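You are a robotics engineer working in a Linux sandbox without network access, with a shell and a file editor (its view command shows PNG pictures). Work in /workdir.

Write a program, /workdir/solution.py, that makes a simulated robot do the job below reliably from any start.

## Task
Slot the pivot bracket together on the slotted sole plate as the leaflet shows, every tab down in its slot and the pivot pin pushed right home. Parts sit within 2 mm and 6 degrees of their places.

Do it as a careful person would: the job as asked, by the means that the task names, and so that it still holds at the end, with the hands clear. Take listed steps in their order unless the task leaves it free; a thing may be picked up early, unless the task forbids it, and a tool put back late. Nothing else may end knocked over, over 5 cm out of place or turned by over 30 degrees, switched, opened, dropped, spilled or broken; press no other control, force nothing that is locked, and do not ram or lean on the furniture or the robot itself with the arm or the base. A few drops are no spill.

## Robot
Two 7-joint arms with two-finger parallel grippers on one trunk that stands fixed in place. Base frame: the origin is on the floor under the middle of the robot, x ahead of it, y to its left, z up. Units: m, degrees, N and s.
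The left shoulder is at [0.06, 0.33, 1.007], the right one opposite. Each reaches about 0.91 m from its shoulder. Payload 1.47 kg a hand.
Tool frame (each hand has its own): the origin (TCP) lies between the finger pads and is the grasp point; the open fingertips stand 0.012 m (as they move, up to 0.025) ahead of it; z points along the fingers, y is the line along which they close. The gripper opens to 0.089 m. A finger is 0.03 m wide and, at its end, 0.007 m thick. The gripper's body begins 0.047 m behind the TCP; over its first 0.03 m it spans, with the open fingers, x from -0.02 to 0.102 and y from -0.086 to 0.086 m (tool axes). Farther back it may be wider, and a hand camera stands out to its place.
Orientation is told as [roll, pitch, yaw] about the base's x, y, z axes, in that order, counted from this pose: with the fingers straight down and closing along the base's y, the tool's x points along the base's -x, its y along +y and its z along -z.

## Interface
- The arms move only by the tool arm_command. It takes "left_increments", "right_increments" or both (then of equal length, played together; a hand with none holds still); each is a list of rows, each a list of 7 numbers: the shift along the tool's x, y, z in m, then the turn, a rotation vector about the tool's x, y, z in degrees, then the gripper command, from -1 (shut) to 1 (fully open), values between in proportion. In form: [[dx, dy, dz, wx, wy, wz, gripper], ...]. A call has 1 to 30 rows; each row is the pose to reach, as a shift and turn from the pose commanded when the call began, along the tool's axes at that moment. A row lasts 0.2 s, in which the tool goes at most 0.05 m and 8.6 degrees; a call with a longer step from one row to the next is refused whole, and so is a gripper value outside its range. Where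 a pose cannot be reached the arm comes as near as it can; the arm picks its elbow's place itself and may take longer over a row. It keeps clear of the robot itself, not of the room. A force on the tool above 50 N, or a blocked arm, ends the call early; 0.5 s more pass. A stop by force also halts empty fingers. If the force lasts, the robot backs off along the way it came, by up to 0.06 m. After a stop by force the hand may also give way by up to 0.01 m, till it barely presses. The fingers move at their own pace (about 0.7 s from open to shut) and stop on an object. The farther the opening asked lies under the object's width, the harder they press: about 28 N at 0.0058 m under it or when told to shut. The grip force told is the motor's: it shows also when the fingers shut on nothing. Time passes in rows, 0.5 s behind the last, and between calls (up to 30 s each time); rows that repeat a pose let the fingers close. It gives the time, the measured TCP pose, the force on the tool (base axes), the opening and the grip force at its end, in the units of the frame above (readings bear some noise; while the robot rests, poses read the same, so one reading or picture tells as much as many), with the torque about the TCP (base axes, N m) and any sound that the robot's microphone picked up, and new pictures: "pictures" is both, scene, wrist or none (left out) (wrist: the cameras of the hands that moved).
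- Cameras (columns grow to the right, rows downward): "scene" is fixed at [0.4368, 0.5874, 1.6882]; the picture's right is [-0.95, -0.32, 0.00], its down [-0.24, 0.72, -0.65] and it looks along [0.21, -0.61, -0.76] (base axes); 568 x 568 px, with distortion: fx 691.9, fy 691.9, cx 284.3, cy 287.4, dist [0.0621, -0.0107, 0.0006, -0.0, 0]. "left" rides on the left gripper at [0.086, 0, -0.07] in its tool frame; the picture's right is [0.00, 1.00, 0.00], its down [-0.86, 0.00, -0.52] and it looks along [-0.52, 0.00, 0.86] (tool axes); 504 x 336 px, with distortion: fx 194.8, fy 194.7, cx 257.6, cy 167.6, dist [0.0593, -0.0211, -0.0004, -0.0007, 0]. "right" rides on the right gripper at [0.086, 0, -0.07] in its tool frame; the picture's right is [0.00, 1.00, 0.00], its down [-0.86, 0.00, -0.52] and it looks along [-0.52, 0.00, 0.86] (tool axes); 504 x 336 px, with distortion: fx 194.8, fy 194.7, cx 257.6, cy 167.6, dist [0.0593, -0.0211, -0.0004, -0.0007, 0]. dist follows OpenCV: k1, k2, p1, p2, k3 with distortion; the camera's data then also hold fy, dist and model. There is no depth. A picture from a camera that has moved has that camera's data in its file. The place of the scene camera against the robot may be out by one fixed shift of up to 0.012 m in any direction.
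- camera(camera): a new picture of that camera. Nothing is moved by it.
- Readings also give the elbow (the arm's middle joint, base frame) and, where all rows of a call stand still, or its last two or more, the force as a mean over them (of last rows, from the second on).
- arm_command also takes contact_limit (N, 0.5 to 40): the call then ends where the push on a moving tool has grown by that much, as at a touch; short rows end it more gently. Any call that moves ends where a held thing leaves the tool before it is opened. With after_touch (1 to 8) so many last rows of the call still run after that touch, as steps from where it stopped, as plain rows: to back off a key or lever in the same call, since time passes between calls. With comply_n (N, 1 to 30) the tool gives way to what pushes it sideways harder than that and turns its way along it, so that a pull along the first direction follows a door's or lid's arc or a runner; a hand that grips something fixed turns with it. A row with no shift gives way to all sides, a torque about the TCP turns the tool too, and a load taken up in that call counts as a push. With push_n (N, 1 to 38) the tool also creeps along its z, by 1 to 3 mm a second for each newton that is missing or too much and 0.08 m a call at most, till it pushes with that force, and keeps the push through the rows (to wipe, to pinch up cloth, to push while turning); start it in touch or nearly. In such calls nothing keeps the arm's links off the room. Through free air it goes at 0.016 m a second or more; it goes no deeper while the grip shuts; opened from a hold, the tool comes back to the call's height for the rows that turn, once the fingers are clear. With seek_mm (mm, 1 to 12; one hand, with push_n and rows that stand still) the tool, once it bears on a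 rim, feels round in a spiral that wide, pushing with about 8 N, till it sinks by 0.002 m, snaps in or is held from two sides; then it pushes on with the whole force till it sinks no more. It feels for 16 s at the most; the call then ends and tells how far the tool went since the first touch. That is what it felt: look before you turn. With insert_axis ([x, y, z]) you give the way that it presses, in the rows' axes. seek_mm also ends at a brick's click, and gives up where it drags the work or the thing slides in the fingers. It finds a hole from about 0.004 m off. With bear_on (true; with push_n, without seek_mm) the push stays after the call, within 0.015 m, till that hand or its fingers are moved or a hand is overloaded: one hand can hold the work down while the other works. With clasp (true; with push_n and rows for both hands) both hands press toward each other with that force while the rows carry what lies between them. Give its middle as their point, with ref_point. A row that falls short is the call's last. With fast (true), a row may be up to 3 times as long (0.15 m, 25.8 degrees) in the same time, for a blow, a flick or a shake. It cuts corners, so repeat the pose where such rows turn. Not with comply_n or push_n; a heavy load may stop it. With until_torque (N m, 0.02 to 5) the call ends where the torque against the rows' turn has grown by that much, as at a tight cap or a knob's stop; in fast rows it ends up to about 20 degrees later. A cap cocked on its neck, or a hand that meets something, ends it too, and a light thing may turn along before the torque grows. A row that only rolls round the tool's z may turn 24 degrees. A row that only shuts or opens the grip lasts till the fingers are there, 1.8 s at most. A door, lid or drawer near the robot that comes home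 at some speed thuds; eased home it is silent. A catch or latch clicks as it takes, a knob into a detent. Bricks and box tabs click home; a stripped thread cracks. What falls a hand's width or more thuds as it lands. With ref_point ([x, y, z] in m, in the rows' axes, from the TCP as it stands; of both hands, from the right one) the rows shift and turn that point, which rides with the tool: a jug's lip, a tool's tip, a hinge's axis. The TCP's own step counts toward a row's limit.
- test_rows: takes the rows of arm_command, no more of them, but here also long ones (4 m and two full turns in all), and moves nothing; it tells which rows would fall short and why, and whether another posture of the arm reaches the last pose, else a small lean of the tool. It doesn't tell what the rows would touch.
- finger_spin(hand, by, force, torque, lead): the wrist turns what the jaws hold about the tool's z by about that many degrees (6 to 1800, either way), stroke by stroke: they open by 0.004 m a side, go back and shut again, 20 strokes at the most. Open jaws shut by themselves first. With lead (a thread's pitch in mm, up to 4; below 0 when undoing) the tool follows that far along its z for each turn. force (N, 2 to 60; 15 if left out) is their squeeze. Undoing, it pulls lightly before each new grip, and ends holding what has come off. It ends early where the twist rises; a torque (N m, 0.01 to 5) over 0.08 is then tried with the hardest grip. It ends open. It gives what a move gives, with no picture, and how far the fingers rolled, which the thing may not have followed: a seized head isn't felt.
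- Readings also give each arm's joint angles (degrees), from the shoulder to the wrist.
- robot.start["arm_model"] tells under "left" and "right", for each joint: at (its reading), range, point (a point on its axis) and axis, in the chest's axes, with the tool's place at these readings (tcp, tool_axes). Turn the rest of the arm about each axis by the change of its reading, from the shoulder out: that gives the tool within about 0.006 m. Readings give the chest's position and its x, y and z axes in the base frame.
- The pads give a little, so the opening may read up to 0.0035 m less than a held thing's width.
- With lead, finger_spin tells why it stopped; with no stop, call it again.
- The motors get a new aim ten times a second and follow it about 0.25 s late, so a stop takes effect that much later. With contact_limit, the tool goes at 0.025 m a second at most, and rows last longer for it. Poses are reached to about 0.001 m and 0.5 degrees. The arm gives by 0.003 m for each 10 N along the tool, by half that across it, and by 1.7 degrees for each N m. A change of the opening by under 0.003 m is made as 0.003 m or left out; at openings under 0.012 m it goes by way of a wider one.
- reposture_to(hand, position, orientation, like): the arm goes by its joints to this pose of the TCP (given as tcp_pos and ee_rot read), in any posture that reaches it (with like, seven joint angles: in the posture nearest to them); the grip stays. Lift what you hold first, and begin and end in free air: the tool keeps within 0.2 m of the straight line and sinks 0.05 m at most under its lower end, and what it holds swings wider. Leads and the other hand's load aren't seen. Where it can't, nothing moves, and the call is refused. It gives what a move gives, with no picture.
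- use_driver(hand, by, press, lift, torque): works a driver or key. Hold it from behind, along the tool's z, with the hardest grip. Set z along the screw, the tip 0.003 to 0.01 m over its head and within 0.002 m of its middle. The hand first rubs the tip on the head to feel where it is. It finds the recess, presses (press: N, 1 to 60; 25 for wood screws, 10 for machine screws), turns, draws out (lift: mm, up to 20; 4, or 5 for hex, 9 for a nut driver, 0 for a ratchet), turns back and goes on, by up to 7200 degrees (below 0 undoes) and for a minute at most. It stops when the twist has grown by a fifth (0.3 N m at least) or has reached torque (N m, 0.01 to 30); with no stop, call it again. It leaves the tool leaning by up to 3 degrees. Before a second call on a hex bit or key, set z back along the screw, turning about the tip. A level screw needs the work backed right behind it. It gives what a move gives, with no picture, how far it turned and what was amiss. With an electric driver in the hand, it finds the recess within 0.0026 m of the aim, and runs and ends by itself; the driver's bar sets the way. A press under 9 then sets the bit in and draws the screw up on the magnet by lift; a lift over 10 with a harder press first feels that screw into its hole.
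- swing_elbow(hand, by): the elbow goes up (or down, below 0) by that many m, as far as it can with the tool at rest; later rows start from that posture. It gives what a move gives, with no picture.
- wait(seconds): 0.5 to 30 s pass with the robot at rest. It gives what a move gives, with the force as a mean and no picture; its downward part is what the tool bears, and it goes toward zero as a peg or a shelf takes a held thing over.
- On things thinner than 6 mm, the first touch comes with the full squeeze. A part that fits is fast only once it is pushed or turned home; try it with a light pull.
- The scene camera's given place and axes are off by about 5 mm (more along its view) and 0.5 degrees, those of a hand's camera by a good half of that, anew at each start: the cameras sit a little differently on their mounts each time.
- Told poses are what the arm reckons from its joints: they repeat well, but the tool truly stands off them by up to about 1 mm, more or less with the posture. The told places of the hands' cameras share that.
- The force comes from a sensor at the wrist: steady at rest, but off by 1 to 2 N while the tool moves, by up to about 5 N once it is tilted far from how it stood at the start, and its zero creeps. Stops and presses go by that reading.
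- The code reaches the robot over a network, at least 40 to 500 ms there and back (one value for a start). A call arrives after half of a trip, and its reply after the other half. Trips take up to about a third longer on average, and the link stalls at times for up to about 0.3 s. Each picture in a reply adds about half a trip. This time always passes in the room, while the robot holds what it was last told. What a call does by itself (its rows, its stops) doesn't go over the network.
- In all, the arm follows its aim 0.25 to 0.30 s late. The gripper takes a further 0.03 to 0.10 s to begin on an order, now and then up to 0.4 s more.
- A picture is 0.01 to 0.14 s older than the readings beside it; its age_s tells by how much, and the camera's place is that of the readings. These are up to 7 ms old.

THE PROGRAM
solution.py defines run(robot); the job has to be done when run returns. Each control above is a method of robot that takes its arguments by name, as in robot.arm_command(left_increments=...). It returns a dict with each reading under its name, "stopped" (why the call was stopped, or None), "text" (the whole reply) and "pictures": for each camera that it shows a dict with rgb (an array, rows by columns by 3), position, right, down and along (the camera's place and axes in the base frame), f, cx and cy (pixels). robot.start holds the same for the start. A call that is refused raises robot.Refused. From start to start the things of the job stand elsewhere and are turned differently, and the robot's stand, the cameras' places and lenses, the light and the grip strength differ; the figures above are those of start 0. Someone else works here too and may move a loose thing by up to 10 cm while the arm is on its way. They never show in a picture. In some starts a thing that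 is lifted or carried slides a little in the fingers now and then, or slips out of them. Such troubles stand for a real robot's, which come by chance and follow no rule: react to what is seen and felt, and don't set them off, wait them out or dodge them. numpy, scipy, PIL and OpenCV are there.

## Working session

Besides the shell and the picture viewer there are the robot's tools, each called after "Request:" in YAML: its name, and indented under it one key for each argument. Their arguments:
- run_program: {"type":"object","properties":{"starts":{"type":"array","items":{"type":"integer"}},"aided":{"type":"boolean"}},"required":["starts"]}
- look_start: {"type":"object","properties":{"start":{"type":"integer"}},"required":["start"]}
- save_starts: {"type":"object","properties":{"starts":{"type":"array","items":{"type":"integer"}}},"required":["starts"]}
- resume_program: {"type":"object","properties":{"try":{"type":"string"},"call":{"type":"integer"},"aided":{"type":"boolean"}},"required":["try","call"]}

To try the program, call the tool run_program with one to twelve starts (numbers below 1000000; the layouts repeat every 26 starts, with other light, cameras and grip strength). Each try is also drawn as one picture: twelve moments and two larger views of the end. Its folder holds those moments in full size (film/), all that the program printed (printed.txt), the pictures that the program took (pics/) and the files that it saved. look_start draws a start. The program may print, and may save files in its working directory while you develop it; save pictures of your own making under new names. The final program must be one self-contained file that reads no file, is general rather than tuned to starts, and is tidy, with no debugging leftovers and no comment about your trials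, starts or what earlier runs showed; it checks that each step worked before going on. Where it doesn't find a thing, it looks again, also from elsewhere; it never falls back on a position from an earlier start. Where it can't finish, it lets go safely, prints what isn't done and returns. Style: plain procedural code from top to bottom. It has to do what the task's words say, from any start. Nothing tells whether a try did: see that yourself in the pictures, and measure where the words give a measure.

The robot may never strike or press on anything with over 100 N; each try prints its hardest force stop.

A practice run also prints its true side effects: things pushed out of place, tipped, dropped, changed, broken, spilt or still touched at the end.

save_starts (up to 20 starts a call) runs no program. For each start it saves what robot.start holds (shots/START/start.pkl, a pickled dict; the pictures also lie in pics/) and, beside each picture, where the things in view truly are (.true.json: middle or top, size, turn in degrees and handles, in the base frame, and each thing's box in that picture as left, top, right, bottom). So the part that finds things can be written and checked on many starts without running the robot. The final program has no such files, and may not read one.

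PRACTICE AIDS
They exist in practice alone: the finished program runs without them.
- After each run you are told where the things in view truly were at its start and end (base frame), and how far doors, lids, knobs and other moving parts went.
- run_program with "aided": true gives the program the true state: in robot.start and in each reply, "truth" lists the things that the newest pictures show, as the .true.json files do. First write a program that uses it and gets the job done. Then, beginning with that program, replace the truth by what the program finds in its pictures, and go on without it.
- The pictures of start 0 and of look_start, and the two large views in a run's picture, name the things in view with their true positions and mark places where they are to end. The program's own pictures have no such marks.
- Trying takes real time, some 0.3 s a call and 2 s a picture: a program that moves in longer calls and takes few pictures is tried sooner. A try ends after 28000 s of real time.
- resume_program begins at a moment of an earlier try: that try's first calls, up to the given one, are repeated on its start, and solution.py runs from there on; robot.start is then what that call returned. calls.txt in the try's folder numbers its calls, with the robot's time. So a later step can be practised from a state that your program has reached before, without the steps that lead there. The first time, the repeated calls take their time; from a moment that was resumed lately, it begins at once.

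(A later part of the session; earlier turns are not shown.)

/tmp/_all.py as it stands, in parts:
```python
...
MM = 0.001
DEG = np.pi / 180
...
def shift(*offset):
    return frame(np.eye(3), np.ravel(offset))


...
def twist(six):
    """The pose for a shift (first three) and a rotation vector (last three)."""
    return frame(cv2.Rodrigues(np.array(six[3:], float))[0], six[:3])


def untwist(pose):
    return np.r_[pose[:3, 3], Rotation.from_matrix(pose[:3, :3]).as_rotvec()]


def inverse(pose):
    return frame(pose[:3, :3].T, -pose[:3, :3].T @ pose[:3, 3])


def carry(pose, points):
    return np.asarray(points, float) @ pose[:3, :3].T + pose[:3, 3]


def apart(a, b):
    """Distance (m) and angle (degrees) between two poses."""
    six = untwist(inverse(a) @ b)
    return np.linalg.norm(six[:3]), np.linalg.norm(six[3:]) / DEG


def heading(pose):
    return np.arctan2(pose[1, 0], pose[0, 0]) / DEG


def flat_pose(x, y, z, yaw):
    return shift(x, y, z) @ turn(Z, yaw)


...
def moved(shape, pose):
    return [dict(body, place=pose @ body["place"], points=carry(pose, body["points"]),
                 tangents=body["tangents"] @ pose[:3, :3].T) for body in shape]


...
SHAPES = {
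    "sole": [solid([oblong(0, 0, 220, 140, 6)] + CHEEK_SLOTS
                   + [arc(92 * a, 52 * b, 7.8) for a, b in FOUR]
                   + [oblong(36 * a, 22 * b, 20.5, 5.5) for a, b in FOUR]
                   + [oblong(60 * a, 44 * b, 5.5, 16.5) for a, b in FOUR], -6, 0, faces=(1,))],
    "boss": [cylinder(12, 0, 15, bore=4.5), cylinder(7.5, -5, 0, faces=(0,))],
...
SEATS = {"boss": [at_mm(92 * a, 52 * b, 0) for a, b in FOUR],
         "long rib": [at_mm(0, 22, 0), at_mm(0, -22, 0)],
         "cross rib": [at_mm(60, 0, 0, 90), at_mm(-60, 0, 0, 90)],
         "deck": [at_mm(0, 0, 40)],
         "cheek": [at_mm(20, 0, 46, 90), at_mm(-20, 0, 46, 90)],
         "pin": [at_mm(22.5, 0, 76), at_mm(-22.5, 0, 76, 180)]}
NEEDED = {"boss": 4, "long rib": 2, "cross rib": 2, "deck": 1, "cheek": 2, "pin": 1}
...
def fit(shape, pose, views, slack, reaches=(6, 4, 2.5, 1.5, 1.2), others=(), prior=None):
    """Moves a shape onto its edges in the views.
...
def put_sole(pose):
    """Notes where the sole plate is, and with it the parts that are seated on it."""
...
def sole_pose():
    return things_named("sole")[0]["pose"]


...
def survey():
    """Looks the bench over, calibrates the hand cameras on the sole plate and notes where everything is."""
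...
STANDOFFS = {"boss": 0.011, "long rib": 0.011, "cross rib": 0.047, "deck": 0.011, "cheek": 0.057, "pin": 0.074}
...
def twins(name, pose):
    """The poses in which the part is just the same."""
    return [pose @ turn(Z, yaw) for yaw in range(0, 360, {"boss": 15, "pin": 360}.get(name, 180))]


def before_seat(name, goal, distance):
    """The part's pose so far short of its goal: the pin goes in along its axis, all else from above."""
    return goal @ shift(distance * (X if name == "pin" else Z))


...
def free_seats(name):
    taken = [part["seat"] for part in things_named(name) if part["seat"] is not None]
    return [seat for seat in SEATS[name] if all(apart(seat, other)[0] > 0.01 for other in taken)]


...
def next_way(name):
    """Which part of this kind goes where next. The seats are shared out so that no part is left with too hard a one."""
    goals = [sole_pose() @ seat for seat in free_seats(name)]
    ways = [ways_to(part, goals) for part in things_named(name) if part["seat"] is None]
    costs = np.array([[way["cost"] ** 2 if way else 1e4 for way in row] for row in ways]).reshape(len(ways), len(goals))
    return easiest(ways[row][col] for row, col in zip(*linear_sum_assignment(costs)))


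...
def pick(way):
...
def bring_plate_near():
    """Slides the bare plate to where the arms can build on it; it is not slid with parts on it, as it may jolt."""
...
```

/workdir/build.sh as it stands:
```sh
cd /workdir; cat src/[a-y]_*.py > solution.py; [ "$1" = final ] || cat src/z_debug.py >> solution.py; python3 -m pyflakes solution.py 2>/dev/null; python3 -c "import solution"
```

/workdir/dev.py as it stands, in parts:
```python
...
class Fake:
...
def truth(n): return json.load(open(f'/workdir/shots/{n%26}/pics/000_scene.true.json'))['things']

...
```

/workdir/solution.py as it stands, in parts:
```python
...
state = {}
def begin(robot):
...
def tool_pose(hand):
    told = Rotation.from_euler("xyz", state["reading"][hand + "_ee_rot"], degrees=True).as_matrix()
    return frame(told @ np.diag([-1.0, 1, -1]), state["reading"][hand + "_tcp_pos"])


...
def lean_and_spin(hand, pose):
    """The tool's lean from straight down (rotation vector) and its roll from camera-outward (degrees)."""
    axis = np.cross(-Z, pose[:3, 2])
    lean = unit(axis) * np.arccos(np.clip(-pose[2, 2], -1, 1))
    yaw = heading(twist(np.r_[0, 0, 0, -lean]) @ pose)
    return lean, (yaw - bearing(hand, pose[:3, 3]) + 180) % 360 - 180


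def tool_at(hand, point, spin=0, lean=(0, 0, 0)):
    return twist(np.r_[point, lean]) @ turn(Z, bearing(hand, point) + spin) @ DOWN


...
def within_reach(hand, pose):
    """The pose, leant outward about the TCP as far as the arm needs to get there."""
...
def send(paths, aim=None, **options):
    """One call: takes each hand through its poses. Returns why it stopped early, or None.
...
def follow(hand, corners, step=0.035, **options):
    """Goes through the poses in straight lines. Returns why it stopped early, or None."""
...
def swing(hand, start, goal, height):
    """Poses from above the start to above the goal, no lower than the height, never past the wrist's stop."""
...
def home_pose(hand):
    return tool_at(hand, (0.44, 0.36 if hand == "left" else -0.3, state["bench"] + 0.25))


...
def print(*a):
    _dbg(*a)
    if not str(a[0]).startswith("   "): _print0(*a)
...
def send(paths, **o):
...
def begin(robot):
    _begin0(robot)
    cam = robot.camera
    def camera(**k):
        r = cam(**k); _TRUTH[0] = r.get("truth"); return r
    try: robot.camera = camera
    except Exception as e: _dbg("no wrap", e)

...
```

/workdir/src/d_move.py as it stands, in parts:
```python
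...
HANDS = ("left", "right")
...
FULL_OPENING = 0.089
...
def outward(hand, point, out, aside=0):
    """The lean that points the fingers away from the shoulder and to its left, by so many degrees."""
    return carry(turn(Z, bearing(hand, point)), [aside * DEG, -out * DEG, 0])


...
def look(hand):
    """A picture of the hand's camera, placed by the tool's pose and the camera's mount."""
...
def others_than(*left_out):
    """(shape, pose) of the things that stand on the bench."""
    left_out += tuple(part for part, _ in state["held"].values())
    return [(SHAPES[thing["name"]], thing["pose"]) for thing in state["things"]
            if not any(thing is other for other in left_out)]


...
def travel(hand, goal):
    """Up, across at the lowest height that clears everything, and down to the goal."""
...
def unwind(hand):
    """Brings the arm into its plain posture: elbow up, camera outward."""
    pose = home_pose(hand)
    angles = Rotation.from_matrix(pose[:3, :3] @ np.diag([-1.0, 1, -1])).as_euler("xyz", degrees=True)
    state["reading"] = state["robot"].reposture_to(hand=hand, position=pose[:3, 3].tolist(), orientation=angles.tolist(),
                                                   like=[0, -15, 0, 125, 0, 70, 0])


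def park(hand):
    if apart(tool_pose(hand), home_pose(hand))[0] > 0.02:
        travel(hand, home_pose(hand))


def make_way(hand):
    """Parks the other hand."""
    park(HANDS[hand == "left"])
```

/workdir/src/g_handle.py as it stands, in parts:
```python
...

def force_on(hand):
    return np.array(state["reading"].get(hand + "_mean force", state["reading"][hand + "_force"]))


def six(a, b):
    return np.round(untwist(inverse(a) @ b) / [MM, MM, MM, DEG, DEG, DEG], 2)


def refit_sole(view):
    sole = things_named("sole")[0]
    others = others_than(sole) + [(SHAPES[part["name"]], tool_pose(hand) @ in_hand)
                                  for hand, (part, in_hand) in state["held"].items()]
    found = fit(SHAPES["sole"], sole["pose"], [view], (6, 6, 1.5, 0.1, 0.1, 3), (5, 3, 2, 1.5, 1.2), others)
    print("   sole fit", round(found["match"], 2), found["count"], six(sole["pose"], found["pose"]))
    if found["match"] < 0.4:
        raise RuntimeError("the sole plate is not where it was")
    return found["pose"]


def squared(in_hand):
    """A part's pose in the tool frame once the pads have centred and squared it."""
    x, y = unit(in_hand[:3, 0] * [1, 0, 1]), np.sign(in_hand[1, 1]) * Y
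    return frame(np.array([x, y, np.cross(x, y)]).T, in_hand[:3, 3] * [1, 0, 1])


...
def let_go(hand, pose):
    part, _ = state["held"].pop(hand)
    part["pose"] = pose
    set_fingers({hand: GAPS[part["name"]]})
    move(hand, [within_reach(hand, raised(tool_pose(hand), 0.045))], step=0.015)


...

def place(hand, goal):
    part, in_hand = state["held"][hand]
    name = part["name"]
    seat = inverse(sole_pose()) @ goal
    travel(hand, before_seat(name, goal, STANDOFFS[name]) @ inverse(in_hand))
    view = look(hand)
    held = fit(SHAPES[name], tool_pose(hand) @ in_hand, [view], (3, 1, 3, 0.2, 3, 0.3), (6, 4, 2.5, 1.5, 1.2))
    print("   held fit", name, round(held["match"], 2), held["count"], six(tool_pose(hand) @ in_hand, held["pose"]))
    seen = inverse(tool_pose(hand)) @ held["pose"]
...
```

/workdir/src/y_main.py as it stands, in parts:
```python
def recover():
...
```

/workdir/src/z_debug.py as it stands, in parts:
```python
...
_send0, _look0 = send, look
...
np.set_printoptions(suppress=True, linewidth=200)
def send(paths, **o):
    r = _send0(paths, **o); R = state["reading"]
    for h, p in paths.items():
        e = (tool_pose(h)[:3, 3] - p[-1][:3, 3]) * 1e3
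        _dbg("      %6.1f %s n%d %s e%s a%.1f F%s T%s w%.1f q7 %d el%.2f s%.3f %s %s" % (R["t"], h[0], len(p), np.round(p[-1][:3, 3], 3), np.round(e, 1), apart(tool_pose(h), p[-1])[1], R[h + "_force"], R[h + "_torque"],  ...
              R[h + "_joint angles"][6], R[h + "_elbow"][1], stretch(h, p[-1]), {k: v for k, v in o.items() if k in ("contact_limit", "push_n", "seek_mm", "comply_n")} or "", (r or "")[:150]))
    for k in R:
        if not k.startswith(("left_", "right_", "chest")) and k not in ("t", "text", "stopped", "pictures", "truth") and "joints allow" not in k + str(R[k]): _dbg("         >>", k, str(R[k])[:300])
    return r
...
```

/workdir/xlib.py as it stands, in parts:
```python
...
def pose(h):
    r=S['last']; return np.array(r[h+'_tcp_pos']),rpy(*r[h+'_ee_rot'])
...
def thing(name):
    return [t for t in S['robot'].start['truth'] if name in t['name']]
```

```bash
cd /workdir; tail -n 32 runs/016_start5/log.txt | cut -c1-330; tail -n 12 runs/016_start5/calls.txt | cut -c1-250
```

```text
         >> stopped in row 5 (right hand) the arm was blocked (forearm on something outside); the commanded pose is now the measured one
TROUBLE 129.0 a move was cut short (stopped in row 5 (right hand): the arm was blocked (forearm on something outside))
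       131.4 r n9 [ 0.44 -0.3   0.99] e[ 0.  -0.5 -0.6] a0.3 F[0.4, -0.1, 0.0] T[0.02, 0.06, 0.02] w0.0 q7 -13 el-0.26 s0.382  
         >> the right forearm leant on something, up to 20 N 
         >> stops so far 1
       133.4 l n7 [0.556 0.302 0.919] e[ 0.2 -0.2  0.2] a0.3 F[-0.1, -0.1, 0.3] T[0.0, -0.01, 0.0] w0.0 q7 2 el0.33 s0.382  
         >> stops so far 1
      look #21 left
       135.9 l n9 [0.756 0.283 0.919] e[-0.6 -0.   0.8] a0.2 F[0.2, 0.0, 0.1] T[0.0, 0.03, 0.01] w0.0 q7 -18 el0.23 s0.575  
         >> stops so far 1
      look #22 left
       138.3 l n9 [0.758 0.094 0.919] e[-0.5 -0.6  0.4] a0.2 F[0.2, 0.2, 0.0] T[-0.03, 0.02, 0.0] w0.0 q7 -13 el0.19 s0.614  
         >> stops so far 1
      look #23 left
       140.8 l n9 [0.56  0.07  0.919] e[ 0.3  1.2 -0.8] a0.5 F[0.0, -0.2, 0.0] T[0.02, -0.01, 0.01] w0.0 q7 -14 el0.23 s0.446  
         >> stops so far 1
      look #24 left
       144.2 l n13 [0.44 0.36 0.99] e[0.2 0.4 0.1] a0.3 F[0.5, 0.1, -0.1] T[-0.02, 0.06, 0.0] w0.0 q7 20 el0.45 s0.382  
         >> stops so far 1
       146.2 r n7 [ 0.556 -0.321  0.919] e[-0.1  0.4  0. ] a0.5 F[0.7, -1.0, 0.0] T[0.15, 0.11, 0.05] w0.0 q7 -1 el-0.32 s0.382  
         >> stops so far 1
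      look #25 right
       147.9 r n9 [ 0.756 -0.33   0.919] e[-125.3    7.6    4. ] a1.0 F[0.9, -1.2, -0.2] T[0.15, 0.12, 0.05] w0.0 q7 10 el-0.37 s0.573  stopped in row 6 (right hand): the arm was blocked; the commanded pose is now the measured one
         >> the right forearm leant on something, up to 41 N 
         >> hardest press of base, trunk or arm so far 35 N
         >> stops so far 2
         >> stopped in row 6 (right hand) the arm was blocked; the commanded pose is now the measured one
END a move was cut short (stopped in row 6 (right hand): the arm was blocked)
       150.3 r n9 [ 0.44 -0.3   0.99] e[ 0.1 -1.2 -0.9] a0.2 F[0.4, -0.1, 0.3] T[0.01, 0.04, 0.01] w0.0 q7 -13 el-0.26 s0.382  
         >> the right forearm leant on something, up to 32 N 
         >> hardest press of base, trunk or arm so far 35 N
         >> stops so far 2
59 133.4 s camera
60 135.9 s arm_command
61 135.9 s camera
62 138.3 s arm_command
63 138.4 s camera
64 140.8 s arm_command
65 140.8 s camera
66 144.2 s arm_command
67 146.2 s arm_command
68 146.3 s camera
69 147.9 s arm_command
70 150.3 s arm_command
```

View /workdir/runs/016_start5/film.png

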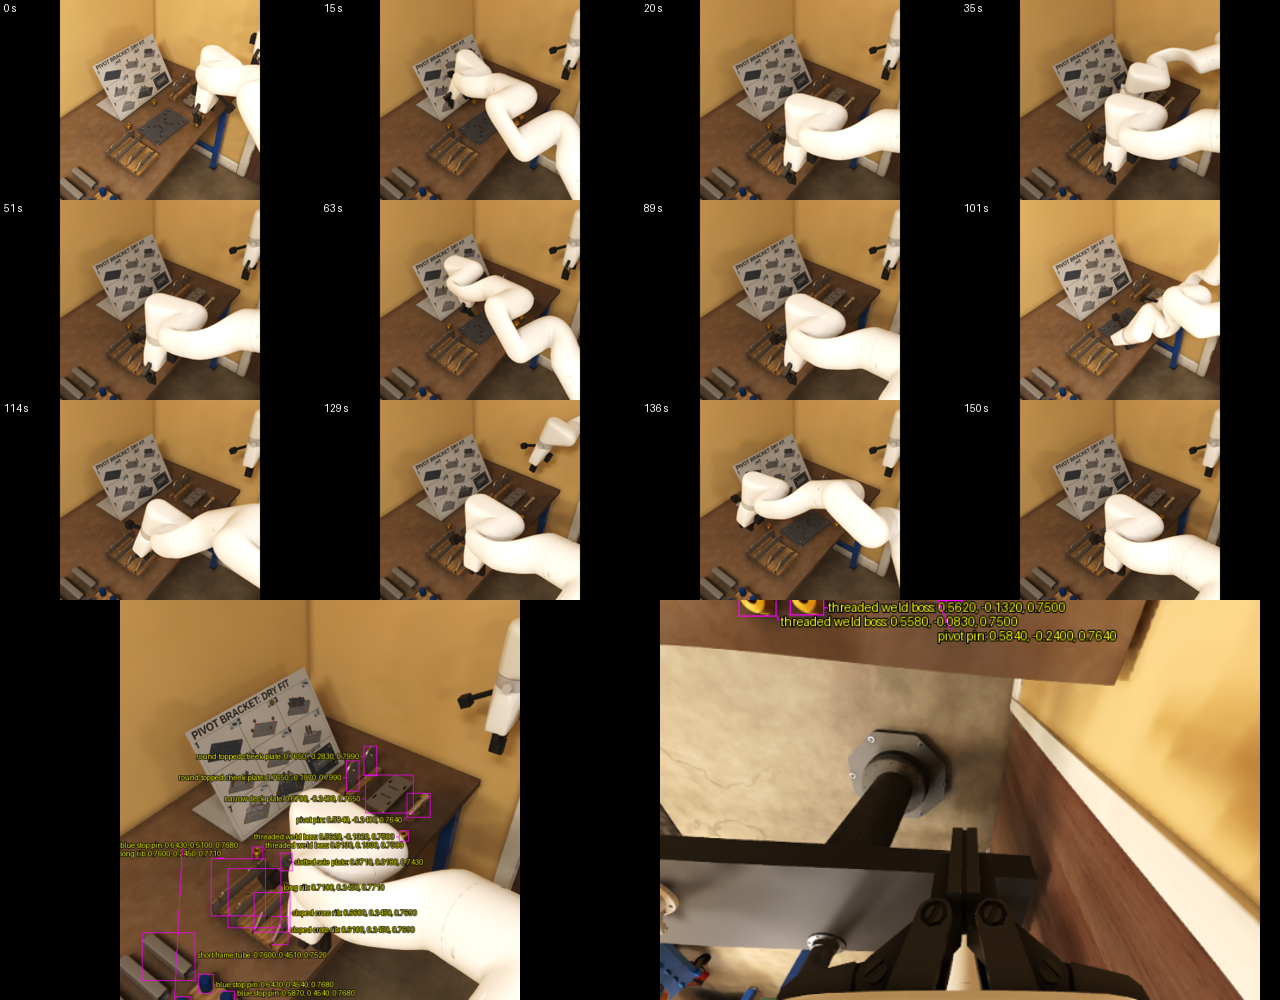

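```bash
cd /workdir; grep -E "^ +[0-9.]+ r " runs/016_start5/log.txt | cut -c1-200 | awk '{print}' | sed -E 's/ e\[.*(q7)/ \1/' | head -24
cat > e3.py <<'E'
def run(robot):
    begin(robot)
    h="right"
    def show(tag):
        R=state["reading"]; print(tag, np.round(R[h+"_tcp_pos"],2), "spin %d"%lean_and_spin(h,tool_pose(h))[1], np.round(R[h+"_joint angles"]).astype(int), np.round(R[h+"_elbow"],2))
    def rep(pose, like):
        angles = Rotation.from_matrix(pose[:3, :3] @ np.diag([-1.0, 1, -1])).as_euler("xyz", degrees=True)
        state["reading"] = robot.reposture_to(hand=h, position=pose[:3, 3].tolist(), orientation=angles.tolist(), like=like)
    print([m for m in robot.start["arm_model"]["right"]["range"]])
    for like in ([0,-15,0,125,0,70,0],[-40,-15,40,125,0,70,0],[40,-15,-40,125,0,70,0]):
        rep(home_pose(h),like); show("rep")
        send({h:[tool_pose(h)]*20}); show("still")
        for p,spin in (((0.67,-0.24,0.9),0),((0.67,-0.24,0.9),-70),((0.67,-0.24,0.9),0),((0.67,-0.24,0.9),100),((0.67,0.0,0.9),0),((0.76,-0.28,0.9),0),((0.44,-0.3,0.99),0)):
            g=within_reach(h,tool_at(h,p,spin)); r=follow(h,swing(h,tool_pose(h),g,0)); show(r or "  go")
E
sh build.sh; cat e3.py >> solution.py
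```

```text
        22.4 r n7 [ 0.556 -0.321  0.919] q7 0 el-0.33 s0.382  
        24.9 r n9 [ 0.756 -0.33   0.919] q7 0 el-0.33 s0.573  
        27.3 r n9 [ 0.757 -0.142  0.919] q7 2 el-0.28 s0.599  
        29.8 r n9 [ 0.579 -0.117  0.919] q7 2 el-0.30 s0.443  
        35.3 r n18 [0.64  0.049 0.9  ] q7 99 el-0.18 s0.594  
        38.8 r n14 [ 0.621 -0.047  0.9  ] q7 3 el-0.34 s0.433  
        42.2 r n14 [0.646 0.044 0.9  ] q7 -10 el-0.18 s0.625  
        45.9 r n15 [ 0.686 -0.035  0.9  ] q7 -86 el-0.31 s0.594  
        50.6 r n20 [ 0.44 -0.3   0.99] q7 -8 el-0.28 s0.382  
        99.4 r n14 [ 0.62  -0.069  0.789] q7 26 el-0.23 s0.408  
       101.3 r n1 [ 0.62  -0.069  0.765] q7 25 el-0.22 s0.413 {'contact_limit': 4} stopped in row 1 (right hand): the force on the tool
       106.7 r n24 [ 0.6   -0.069  0.765] q7 24 el-0.21 s0.396  
       108.0 r n3 [ 0.604 -0.07   0.82 ] q7 25 el-0.24 s0.388  
       111.5 r n14 [ 0.44 -0.3   0.99] q7 -12 el-0.26 s0.382  
       127.4 r n7 [ 0.556 -0.321  0.919] q7 -1 el-0.33 s0.382  
       129.0 r n9 [ 0.756 -0.33   0.919] q7 10 el-0.37 s0.573  stopped in row 5 (right hand): the arm was blocked (forearm on so
       131.4 r n9 [ 0.44 -0.3   0.99] q7 -13 el-0.26 s0.382  
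       146.2 r n7 [ 0.556 -0.321  0.919] q7 -1 el-0.32 s0.382  
       147.9 r n9 [ 0.756 -0.33   0.919] q7 10 el-0.37 s0.573  stopped in row 6 (right hand): the arm was blocked; the commande
       150.3 r n9 [ 0.44 -0.3   0.99] q7 -13 el-0.26 s0.382  
```

Request:
run_program:
  starts: [1]
  aided: true

```text
start 1: the program ran to its end; ended at 94 s after 27 calls; force stops 0; side effects: none; picture: runs/018_start1/film.png
truly, at the start (base frame, m): slotted sole plate middle [0.687, -0.093, 0.743], turned 93.0 degrees; long rib middle [0.71, 0.145, 0.771], turned -90.0 degrees; sloped cross rib middle [0.61, 0.145, 0.769], turned -90.0 degrees; round-topped cheek plate middle [0.765, -0.297, 0.799], turned -90.0 degrees; long rib middle [0.76, 0.145, 0.771], turned -90.0 degrees; sloped cross rib middle [0.66, 0.145, 0.769], turned -90.0 degrees; round-topped cheek plate middle [0.765, -0.383, 0.799], turned -90.0 degrees; narrow deck plate middle [0.67, -0.34, 0.765], turned -90.0 degrees; threaded weld boss middle [0.797, 0.06, 0.75], turned 103.0 degrees; threaded weld boss middle [0.58, -0.076, 0.75], turned 3.0 degrees; threaded weld boss middle [0.544, 0.038, 0.75], turned 19.0 degrees; threaded weld boss middle [0.832, -0.441, 0.75], turned 148.0 degrees; pivot pin middle [0.584, -0.34, 0.764], turned 0.0 degrees; blue stop pin middle [0.587, 0.354, 0.768], turned -90.0 degrees; blue stop pin middle [0.643, 0.354, 0.768], turned -90.0 degrees
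truly, at the end (base frame, m): slotted sole plate middle [0.687, -0.093, 0.743], turned 93.0 degrees; long rib middle [0.71, 0.145, 0.771], turned -90.0 degrees; sloped cross rib middle [0.61, 0.145, 0.769], turned -90.0 degrees; round-topped cheek plate middle [0.765, -0.297, 0.799], turned -90.0 degrees; long rib middle [0.76, 0.145, 0.771], turned -90.0 degrees; sloped cross rib middle [0.66, 0.145, 0.769], turned -90.0 degrees; round-topped cheek plate middle [0.765, -0.383, 0.799], turned -90.0 degrees; narrow deck plate middle [0.67, -0.34, 0.765], turned -90.0 degrees; threaded weld boss middle [0.797, 0.06, 0.75], turned 103.0 degrees; threaded weld boss middle [0.58, -0.076, 0.75], turned 3.0 degrees; threaded weld boss middle [0.544, 0.038, 0.75], turned 19.0 degrees; threaded weld boss middle [0.832, -0.441, 0.75], turned 148.0 degrees; pivot pin middle [0.584, -0.34, 0.764], turned 0.0 degrees; blue stop pin middle [0.587, 0.354, 0.768], turned -90.0 degrees; blue stop pin middle [0.643, 0.354, 0.768], turned -90.0 degrees
[[-175.0, 175.0], [-116.0, 118.0], [-175.0, 175.0], [-3.0, 181.0], [-175.0, 175.0], [-95.0, 178.0], [-175.0, 175.0]]
rep [ 0.44 -0.3   0.99] spin 0 [  2 -18   2 131   1  66  -1] [ 0.02 -0.33  1.3 ]
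still [ 0.44 -0.3   0.99] spin 0 [  2 -18   2 131   1  66  -1] [ 0.02 -0.33  1.3 ]
  go [ 0.67 -0.24  0.9 ] spin 0 [ 5 32  4 84 -2 65  1] [ 0.26 -0.31  1.23]
  go [ 0.67 -0.24  0.9 ] spin -70 [15 32 -8 85  4 63 68] [ 0.25 -0.29  1.23]
  go [ 0.67 -0.24  0.9 ] spin 0 [ 5 32  4 85 -2 64  1] [ 0.26 -0.31  1.23]
  go [ 0.67 -0.24  0.9 ] spin 100 [ -7  34  21  84 -13  65 -92] [ 0.26 -0.34  1.22]
  go [0.67 0.   0.9 ] spin 0 [25 54  8 48 -7 79  2] [ 0.3  -0.21  1.14]
  go [ 0.76 -0.28  0.9 ] spin 0 [ 3 58  2 40 -2 82  0] [ 0.34 -0.31  1.12]
  go [ 0.44 -0.3   0.99] spin 0 [  2 -18   2 132   1  66  -1] [ 0.02 -0.33  1.3 ]
rep [ 0.44 -0.3   0.99] spin 0 [-31 -22  32 131  12  68 -10] [ 0.02 -0.27  1.3 ]
still [ 0.44 -0.3   0.99] spin 0 [-31 -22  31 131  12  68 -10] [ 0.02 -0.27  1.3 ]
  go [ 0.67 -0.24  0.9 ] spin 0 [-16  36  32  83 -20  67  12] [ 0.27 -0.36  1.22]
  go [ 0.67 -0.24  0.9 ] spin -69 [ -7  33  21  84 -13  65  77] [ 0.26 -0.34  1.22]
  go [ 0.67 -0.24  0.9 ] spin 0 [-16  36  33  84 -21  66  12] [ 0.27 -0.36  1.22]
  go [ 0.67 -0.24  0.9 ] spin 99 [-27  42  50  82 -33  71 -81] [ 0.28 -0.39  1.2 ]
  go [0.67 0.   0.9 ] spin 0 [ 15  57  32  47 -27  81  10] [ 0.31 -0.24  1.13]
  go [ 0.76 -0.28  0.9 ] spin 0 [ -6  59  27  41 -23  83   7] [ 0.34 -0.34  1.12]
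  go [ 0.44 -0.3   0.99] spin 0 [-33 -22  34 131  13  68 -11] [ 0.02 -0.27  1.3 ]
rep [ 0.44 -0.3   0.99] spin 0 [ 37 -21 -29 131 -11  68  10] [ 0.03 -0.39  1.3 ]
still [ 0.44 -0.3   0.99] spin 0 [ 37 -21 -29 131 -11  68   9] [ 0.03 -0.39  1.3 ]
  go [ 0.67 -0.24  0.9 ] spin 0 [ 28  35 -27  84  16  65 -10] [ 0.25 -0.25  1.22]
  go [ 0.67 -0.24  0.9 ] spin -69 [ 38  38 -41  84  26  68  55] [ 0.25 -0.22  1.21]
  go [ 0.67 -0.24  0.9 ] spin 0 [ 29  35 -27  84  16  66 -10] [ 0.25 -0.25  1.22]
  go [ 0.67 -0.24  0.9 ] spin 100 [  17   32  -11   84    6   64 -104] [ 0.25 -0.28  1.23]
  go [0.67 0.   0.9 ] spin 0 [ 36  55 -18  47  14  80  -5] [ 0.29 -0.18  1.14]
  go [ 0.76 -0.28  0.9 ] spin 0 [ 12  60 -23  38  20  84  -6] [ 0.34 -0.29  1.11]
  go [ 0.44 -0.3   0.99] spin 0 [ 37 -21 -29 131 -10  67  10] [ 0.03 -0.39  1.3 ]
```

```bash
cd /workdir; cat > /tmp/q.py <<'E'
from dev import *
for n in range(26):
    s=Fake(n).start; d=[t for t in truth(n) if 'deck' in t['name']][0]
    print(n, round(d['centre'][1]+0.29,2), s['right_elbow'], np.round(s['right_joint angles']).astype(int), s['right_tcp_pos'], '|', s['left_elbow'])
E
PYTHONPATH=. python3 /tmp/q.py | sort -k2 -g | cut -c1-170
```

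```text
Traceback (most recent call last):
  File "/tmp/q.py", line 1, in <module>
    from dev import *
  File "/workdir/dev.py", line 1, in <module>
    import numpy as np, cv2, json, pickle
ModuleNotFoundError: No module named 'cv2'
```

```bash
cd /workdir; cp /tmp/q.py q.py; python3 q.py | sort -k2 -g | cut -c1-170; echo $PYTHONPATH
```

```text
10 -0.1 [0.0889, -0.219, 1.282] [-81 -26  62 122  24  72 151] [0.4748, -0.3973, 0.9971] | [0.126, 0.2869, 1.294]
1 -0.05 [0.079, -0.2279, 1.2861] [-75 -24  58 122  21  73 154] [0.4722, -0.3899, 1.0071] | [0.1179, 0.2922, 1.296]
14 -0.05 [0.006, -0.4711, 1.2639] [  58  -39  -32  124  -20   90 -148] [0.3753, -0.2706, 1.0877] | [0.036, 0.3192, 1.303]
4 -0.05 [0.0641, -0.264, 1.2969] [-60 -18  43 113  12  80 159] [0.468, -0.4006, 1.0684] | [0.1438, 0.301, 1.291]
8 -0.05 [0.0219, -0.2139, 1.2791] [-55 -31  41 131  21  74 156] [0.4208, -0.3635, 1.0092] | [0.049, 0.2982, 1.3029]
0 0.0 [-0.015, -0.417, 1.282] [  40  -32  -21  129  -11   81 -156] [0.3819, -0.2614, 1.058] | [0.0361, 0.318, 1.303]
11 0.0 [0.082, -0.2978, 1.302] [-60 -11  42 115   8  74 159] [0.4829, -0.4438, 1.0326] | [0.1619, 0.3011, 1.285]
12 0.0 [0.034, -0.1759, 1.26] [-65 -37  54 124  30  80 158] [0.4428, -0.2996, 1.0237] | [0.0548, 0.2911, 1.302]
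13 0.0 [0.009, -0.4189, 1.2859] [  47  -29  -26  128  -12   79 -153] [0.396, -0.2392, 1.0477] | [0.0552, 0.2909, 1.302]
15 0.0 [0.136, -0.2181, 1.2719] [-101  -26   86  104   26   79  158] [0.5442, -0.3436, 1.0279] | [0.118, 0.291, 1.2961]
16 0.0 [0.0549, -0.4059, 1.2951] [  57  -20  -45  128  -15   67 -160] [0.4568, -0.2791, 0.9846] | [0.0629, 0.3231, 1.3049]
17 0.0 [0.0569, -0.2531, 1.2941] [-58 -20  47 126  16  69 161] [0.4629, -0.3709, 0.9951] | [0.154, 0.358, 1.288]
18 0.0 [0.0221, -0.2168, 1.28] [-54 -30  41 129  20  76 158] [0.4254, -0.3546, 1.0187] | [0.036, 0.3179, 1.303]
19 0.0 [0.0181, -0.413, 1.29] [  44  -26  -35  130  -15   72 -163] [0.4298, -0.3062, 1.0086] | [0.036, 0.3189, 1.303]
20 0.0 [0.0958, -0.2371, 1.2868] [-81 -21  70 112  20  77 163] [0.5108, -0.3369, 1.032] | [0.103, 0.301, 1.3]
21 0.0 [0.0511, -0.3821, 1.3001] [  47  -17  -34  123  -10   72 -163] [0.4609, -0.2695, 1.0171] | [0.1209, 0.2911, 1.2958]
22 0.0 [0.0452, -0.1991, 1.2741] [-68 -33  44 118  22  87 151] [0.4277, -0.3789, 1.083] | [0.124, 0.2881, 1.295]
23 0.0 [0.0559, -0.2489, 1.2929] [-59 -21  46 124  16  72 160] [0.4609, -0.3781, 1.0089] | [0.1228, 0.2881, 1.295]
24 0.0 [0.032, -0.1669, 1.2547] [-65 -39  54 128  31  80 155] [0.4329, -0.3117, 1.012] | [0.1029, 0.3009, 1.3]
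25 0.0 [0.144, -0.2179, 1.2691] [-105  -27   86  110   28   74  152] [0.5366, -0.3835, 0.9947] | [0.167, 0.284, 1.2808]
3 0.0 [0.0289, -0.178, 1.2611] [-64 -38  47 121  27  87 155] [0.426, -0.3224, 1.0671] | [0.0981, 0.3051, 1.3009]
6 0.0 [0.1219, -0.2028, 1.269] [-95 -29  78 111  29  77 154] [0.5217, -0.3524, 1.012] | [0.1691, 0.281, 1.2801]
9 0.0 [0.026, -0.4229, 1.2881] [  55  -28  -30  125  -14   80 -150] [0.4038, -0.2258, 1.0538] | [0.114, 0.3112, 1.2991]
2 0.05 [0.0841, -0.368, 1.301] [  65  -12  -47  118   -9   70 -159] [0.4843, -0.2259, 1.008] | [0.0459, 0.3061, 1.303]
5 0.05 [-0.0041, -0.2041, 1.269] [-49 -35  41 126  22  83 163] [0.4106, -0.3009, 1.0509] | [0.1079, 0.2981, 1.299]
7 0.05 [0.0361, -0.1671, 1.2549] [-66 -38  56 126  31  80 156] [0.4409, -0.301, 1.0123] | [0.195, 0.3298, 1.2718]
```

```bash
cd /workdir; python3 - <<'E'
s=open('src/g_handle.py').read()
a=s.index('def place(hand, goal):')
s=s[:a]+'''def wrench_on(hand, goal):
    """Force and torque on the tool, in the axes of the goal."""
    return np.r_[state["reading"][hand + "_force"] @ goal[:3, :3], state["reading"][hand + "_torque"] @ goal[:3, :3]]


def feel_in(hand, goal):
    """Works the held part into its seat in short steps, led by the force; whether it went home.

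    Poses are kept as offsets from the goal, in mm and degrees. While the part sinks it gives way
    to what touches it; where it bears on a rim it is swept to and fro under a light push.
    """
    part, in_hand = state["held"][hand]
    axis = 0 if part["name"] == "pin" else 2
    quick, slow = np.zeros((2, 6))
    (first, quick[first]), (second, slow[second]) = SWEEPS[part["name"]]
    unswept = (quick == 0) & (slow == 0) & (np.arange(6) < 3)
    tare = wrench_on(hand, goal)
    aim = untwist(inverse(goal) @ tool_pose(hand) @ in_hand) / UNITS
    middle, level, stuck = np.zeros(6), np.inf, 0
    while True:
        now = untwist(inverse(goal) @ tool_pose(hand) @ in_hand) / UNITS
        push = wrench_on(hand, goal) - tare
        push[3:] += np.cross(carry(inverse(goal), tool_pose(hand)[:3, 3]) - now[:3] * MM, push[:3])
        level, stuck = (now[axis], 0) if now[axis] < level - 0.4 else (level, stuck + 1)
        print("      feel", stuck, np.round(now, 1), np.round(push[:3], 1), np.round(push[3:], 2))
        home = now[axis] < 2 and stuck > 0 and push[axis] > 4.5
        over = home or stuck > 70 or now[axis] < -6
        wanted, limit = middle, BEARABLE.copy()
        if stuck > 2 and now[axis] >= 2:
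            size, phase = min(0.7 + stuck / 50, 1.8), 2 * np.pi * (stuck - 2)
            wanted = middle + size * (quick * np.sin(phase / 13) + slow * np.sin(phase / 47))
        elif np.linalg.norm(push[:3]) > 1.3:
            limit[:3] = 0
            middle[unswept] = now[unswept]
        new = aim + np.clip(0.7 * (wanted - now), (push - limit) / STIFFNESS, (push + limit) / STIFFNESS)
        press = 7 if now[axis] < 2 or stuck % 13 == 2 else 3.2
        new[axis] = now[axis] - 3 if stuck == 0 else aim[axis] + (push[axis] - press) / 2.5
        if over:
            new = now
        stopped = send({hand: [goal @ twist(new * UNITS) @ inverse(in_hand)]}, goal @ twist(aim * UNITS) @ inverse(in_hand))
        if stopped:
            raise RuntimeError("the %s could not be put in (%s)" % (part["name"], stopped.split(";")[0]))
        if over:
            return home
        aim = new


def place(hand, goal):
    part, in_hand = state["held"][hand]
    name = part["name"]
    seat = inverse(sole_pose()) @ goal
    travel(hand, before_seat(name, goal, STANDOFFS[name]) @ inverse(in_hand))
    view = look(hand)
    held = fit(SHAPES[name], tool_pose(hand) @ in_hand, [view], (3, 1, 3, 0.2, 3, 0.3), (6, 4, 2.5, 1.5, 1.2))
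    print("   held fit", name, round(held["match"], 2), held["count"], six(tool_pose(hand) @ in_hand, held["pose"]))
    seen = inverse(tool_pose(hand)) @ held["pose"]
    in_hand = shift(0, seen[1, 3] - in_hand[1, 3], 0) @ in_hand
    state["held"][hand] = (part, in_hand)
    refit_sole(view)
    goal = sole_pose() @ seat
    t0 = state["reading"]["t"]
    if not feel_in(hand, goal):
        raise RuntimeError("the %s would not go in" % name)
    print("  in", name, hand, "%.0f s" % (state["reading"]["t"] - t0), six(goal, tool_pose(hand) @ in_hand))
    part["seat"] = seat
    let_go(hand, goal)
    found = fit(SHAPES[name], goal, [look(hand)], (4, 0.5, 0.5, 0.5, 2, 2) if name == "pin" else (0.5, 0.5, 4, 2, 2, 0.5), (5, 3, 2, 1.5, 1.2), others_than(part))
    print("   seat fit", name, round(found["match"], 2), found["count"], six(goal, found["pose"]))
'''
a=s.index('def refit_sole(view):'); b=s.index('def squared(')
s=s[:a]+'''def refit_sole(view):
    """Fits the sole plate, with all that is seated on it, to a close view."""
    built = [thing for thing in state["things"] if thing["name"] == "sole" or thing["seat"] is not None]
    shape = [body for thing in built for body in moved(SHAPES[thing["name"]], inverse(sole_pose()) @ thing["pose"])]
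    others = others_than(*built) + [(SHAPES[part["name"]], tool_pose(hand) @ in_hand)
                                    for hand, (part, in_hand) in state["held"].items()]
    found = fit(shape, sole_pose(), [view], (6, 6, 1.5, 0.1, 0.1, 3), (5, 3, 2, 1.5, 1.2), others)
    print("   sole fit", round(found["match"], 2), found["count"], six(sole_pose(), found["pose"]))
    if found["match"] < 0.4:
        raise RuntimeError("the sole plate is not where it was")
    put_sole(flat_pose(*found["pose"][:3, 3], heading(found["pose"])))


'''+s[b:]
s=s.replace('''def force_on(hand):''','''UNITS = np.array([MM, MM, MM, DEG, DEG, DEG])
STIFFNESS = np.array([3.5, 3.5, 3.5, 0.8, 0.8, 0.8])   # of the arm, in N per mm and N m per degree
BEARABLE = np.array([3.5, 3.5, 3.5, 0.3, 0.3, 0.3])    # N and N m that do not yet shift the sole plate
# The quick and the slow sweep that find a part's slots: which of its six freedoms, and by how many mm or degrees.
SWEEPS = {"boss": ((0, 1.3), (1, 1.3)), "long rib": ((1, 1), (5, 0.6)), "cross rib": ((1, 1), (5, 0.7)),
          "deck": ((1, 1), (5, 0.6)), "cheek": ((3, 1.3), (5, 1.2)), "pin": ((1, 1.5), (2, 1.5))}


def force_on(hand):''')
s=s.replace('''    make_way(hand)
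    state["opening"][hand] = FULL_OPENING
''','''    make_way(hand)
    state["opening"][hand] = FULL_OPENING
    if hand == "right":
        park(hand)
''')
open('src/g_handle.py','w').write(s)
s=open('src/d_move.py').read()
s=s.replace('like=[0, -15, 0, 125, 0, 70, 0])','like=[8, -15, -6, 125, 0, 70, 0])')
s=s.replace('''        travel(hand, home_pose(hand))


def make_way''','''        travel(hand, home_pose(hand))
        unwind(hand)


def make_way''')
s=s.replace('''"""Brings the arm into its plain posture: elbow up, camera outward."""''','''"""Brings the arm into its plain posture: elbow up and clear of the wall, camera outward."""''')
open('src/d_move.py','w').write(s)
E
sh build.sh
```

```text
(no output)
```

Request:
run_program:
  starts: [0]
  aided: true

```text
start 0: the program crashed; ended at 221 s after 88 calls; force stops 0; side effects: ram boss is still touched; picture: runs/019_start0/film.png
truly, at the start (base frame, m): slotted sole plate middle [0.733, -0.075, 0.743], turned -100.0 degrees; long rib middle [0.71, 0.195, 0.771], turned -90.0 degrees; sloped cross rib middle [0.61, 0.195, 0.769], turned -90.0 degrees; round-topped cheek plate middle [0.765, -0.247, 0.799], turned -90.0 degrees; long rib middle [0.76, 0.195, 0.771], turned -90.0 degrees; sloped cross rib middle [0.66, 0.195, 0.769], turned -90.0 degrees; round-topped cheek plate middle [0.765, -0.333, 0.799], turned -90.0 degrees; narrow deck plate middle [0.67, -0.29, 0.765], turned -90.0 degrees; threaded weld boss middle [0.586, 0.064, 0.75], turned 154.0 degrees; threaded weld boss middle [0.612, -0.049, 0.75], turned 84.0 degrees; threaded weld boss middle [0.555, -0.119, 0.75], turned -117.0 degrees; threaded weld boss middle [0.557, -0.165, 0.75], turned 4.0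 degrees; pivot pin middle [0.584, -0.29, 0.764], turned 0.0 degrees; blue stop pin middle [0.587, 0.516, 0.768], turned -90.0 degrees; blue stop pin middle [0.587, 0.46, 0.768], turned -90.0 degrees; orange star knob middle [0.57, 0.585, 0.754], turned 0.0 degrees
truly, at the end (base frame, m): slotted sole plate middle [0.677, -0.019, 0.743], turned -100.0 degrees; long rib middle [0.71, 0.195, 0.771], turned -90.0 degrees; sloped cross rib middle [0.61, 0.195, 0.769], turned -90.0 degrees; round-topped cheek plate middle [0.765, -0.247, 0.799], turned -90.0 degrees; long rib middle [0.76, 0.195, 0.771], turned -90.0 degrees; sloped cross rib middle [0.66, 0.195, 0.769], turned -90.0 degrees; round-topped cheek plate middle [0.765, -0.333, 0.799], turned -90.0 degrees; narrow deck plate middle [0.67, -0.29, 0.765], turned -90.0 degrees; threaded weld boss middle [0.61, -0.101, 0.761], turned 160.0 degrees; threaded weld boss middle [0.54, -0.055, 0.75], turned 84.0 degrees; threaded weld boss middle [0.555, -0.119, 0.75], turned -117.0 degrees; threaded weld boss middle [0.557, -0.165, 0.75], turned 4.0 degrees; pivot pin middle [0.584, -0.29, 0.764], turned 0.0 degrees; blue stop pin middle [0.587, 0.404, 0.768], turned -90.0 degrees; blue stop pin middle [0.587, 0.46, 0.768], turned -90.0 degrees; blue stop pin middle [0.643, 0.404, 0.768], turned -90.0 degrees
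== aside right [ 0.612 -0.049  0.744] [ 0.54  -0.055  0.744]
plate [ 0.677 -0.019  0.745] 80
Traceback (most recent call last):
  File "solution.py", line 1242, in run
    place(way["hand"], way["goal"])
    ~~~~~^^^^^^^^^^^^^^^^^^^^^^^^^^
  File "solution.py", line 1091, in place
    if not feel_in(hand, goal):
           ~~~~~~~^^^^^^^^^^^^
  File "solution.py", line 1069, in feel_in
    stopped = send({hand: [goal @ twist(new * UNITS) @ inverse(in_hand)]}, goal @ twist(aim * UNITS) @ inverse(in_hand))
TypeError: send() takes 1 positional argument but 2 were given
```

```bash
cd /workdir; python3 - <<'E'
s=open('src/z_debug.py').read()
s=s.replace('def send(paths, **o):\n    r = _send0(paths, **o); R = state["reading"]\n    for h, p in paths.items():','def send(paths, aim=None, **o):\n    r = _send0(paths, aim, **o); R = state["reading"]\n    for h, p in paths.items() if aim is None or r else ():')
s=s.replace('and "joints allow" not in k + str(R[k])','and "joints allow" not in k + str(R[k]) and "so far" not in k')
open('src/z_debug.py','w').write(s)
s=open('src/y_main.py').read()
a=s.index('def run(robot):')
s=s[:a]+'''def build():
    for name, count in NEEDED.items():
        for _ in range(count + 3):
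            if len(free_seats(name)) == len(SEATS[name]) - count:
                break
            way = next_way(name)
            if way is None:
                print("NO WAY for the " + name)
                break
            print("   == " + name, way["hand"], np.round(way["pose"][:3, 3], 3), "tilt", round(np.arccos(-way["hold"][2, 2]) / DEG))
            try:
                pick(way)
                place(way["hand"], way["goal"])
            except RuntimeError as e:
                print("TROUBLE", state["reading"]["t"], name, e)
                recover()
                if name != "boss":
                    raise


def run(robot):
    begin(robot)
    try:
        survey()
        for k in range(3):
            try:
                bring_plate_near()
                break
            except RuntimeError as e:
                print("TROUBLE", state["reading"]["t"], e)
                recover()
        print("plate", np.round(sole_pose()[:3, 3], 3), round(heading(sole_pose())))
        build()
    except RuntimeError as e:
        print("END", e)
    for hand in HANDS:
        if hand not in state["held"]:
            park(hand)
'''
open('src/y_main.py','w').write(s)
E
cat > cont.py <<'E'
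def run2():
    try:
        for hand,(part,in_hand) in list(state["held"].items()):
            now=tool_pose(hand)@in_hand; name=part["name"]
            goal=min((t for s in free_seats(name) for t in twins(name,sole_pose()@s)),key=lambda g:apart(before_seat(name,g,STANDOFFS[name]),now)[0]+apart(g,now)[1]/100)
            place(hand,goal)
        build()
    except RuntimeError as e:
        print("END", e)
    for hand in HANDS:
        if hand not in state["held"]:
            park(hand)
E
grep -n "look #" runs/019_start0/log.txt | tail -1; python3 mkres.py 019_start0 $(grep "look #" runs/019_start0/log.txt | tail -1 | sed -E 's/.*#([0-9]+).*/\1/') cont.py; tail -3 runs/019_start0/calls.txt
```

```text
90:      look #26 right
88 220.5 s camera
86 216.5 s arm_command
87 220.2 s arm_command
88 220.5 s camera
```

Request:
resume_program:
  try: "019_start0"
  call: 88
  aided: true

```text
start 0: the program ran to its end; ended at 695 s after 323 calls; force stops 0; side effects: ram boss on the floor; ram cheek is still touched; picture: runs/020_start0/film.png
truly, at the start (base frame, m): slotted sole plate middle [0.733, -0.075, 0.743], turned -100.0 degrees; long rib middle [0.71, 0.195, 0.771], turned -90.0 degrees; sloped cross rib middle [0.61, 0.195, 0.769], turned -90.0 degrees; round-topped cheek plate middle [0.765, -0.247, 0.799], turned -90.0 degrees; long rib middle [0.76, 0.195, 0.771], turned -90.0 degrees; sloped cross rib middle [0.66, 0.195, 0.769], turned -90.0 degrees; round-topped cheek plate middle [0.765, -0.333, 0.799], turned -90.0 degrees; narrow deck plate middle [0.67, -0.29, 0.765], turned -90.0 degrees; threaded weld boss middle [0.586, 0.064, 0.75], turned 154.0 degrees; threaded weld boss middle [0.612, -0.049, 0.75], turned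 84.0 degrees; threaded weld boss middle [0.555, -0.119, 0.75], turned -117.0 degrees; threaded weld boss middle [0.557, -0.165, 0.75], turned 4.0 degrees; pivot pin middle [0.584, -0.29, 0.764], turned 0.0 degrees; blue stop pin middle [0.587, 0.516, 0.768], turned -90.0 degrees; blue stop pin middle [0.587, 0.46, 0.768], turned -90.0 degrees; orange star knob middle [0.57, 0.585, 0.754], turned 0.0 degrees
truly, at the end (base frame, m): slotted sole plate middle [0.677, -0.021, 0.743], turned -102.0 degrees; long rib middle [0.699, -0.026, 0.766], turned -102.0 degrees; sloped cross rib middle [0.664, -0.08, 0.763], turned -12.0 degrees; long rib middle [0.655, -0.016, 0.766], turned -102.0 degrees; sloped cross rib middle [0.69, 0.038, 0.763], turned -13.0 degrees; round-topped cheek plate middle [0.673, -0.041, 0.795], turned -11.0 degrees; narrow deck plate middle [0.677, -0.021, 0.789], turned -102.0 degrees; threaded weld boss middle [0.748, 0.058, 0.751], turned -39.0 degrees; threaded weld boss middle [0.792, -0.092, 0.75], turned 24.0 degrees; threaded weld boss middle [0.562, -0.324, 0.752], turned 100.0 degrees; pivot pin middle [0.585, -0.29, 0.764], turned 0.0 degrees; bracket leaflet middle [0.956, 0.001, 0.873], turned -94.0 degrees
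  in boss right 8 s [ 0.61  0.31 -0.78  0.1   0.1   0.17]
  in boss left 7 s [ 0.63 -0.09 -1.56  0.1  -0.3   0.08]
  in boss right 8 s [ 0.61  0.48 -1.7   0.1  -0.1   0.06]
TROUBLE 329.7 boss a move was cut short (stopped in row 9 (left hand): the held thing left the tool)
  in boss left 7 s [ 0.18 -0.48 -0.79 -0.09  0.1   0.31]
  in long rib left 8 s [ 1.6  -0.55 -1.06 -0.1  -0.3  -0.11]
  in long rib left 7 s [-0.09  0.35 -0.61  0.   -0.    0.04]
  in cross rib left 26 s [-0.57  0.46 -0.87 -0.   -0.1  -0.08]
  in cross rib left 24 s [-0.06  0.38 -0.22 -0.2  -0.1   0.02]
  in deck right 8 s [-0.32  0.25  2.4  -0.1   0.1   0.02]
TROUBLE 694.9 cheek the cheek would not go in
END still held
```

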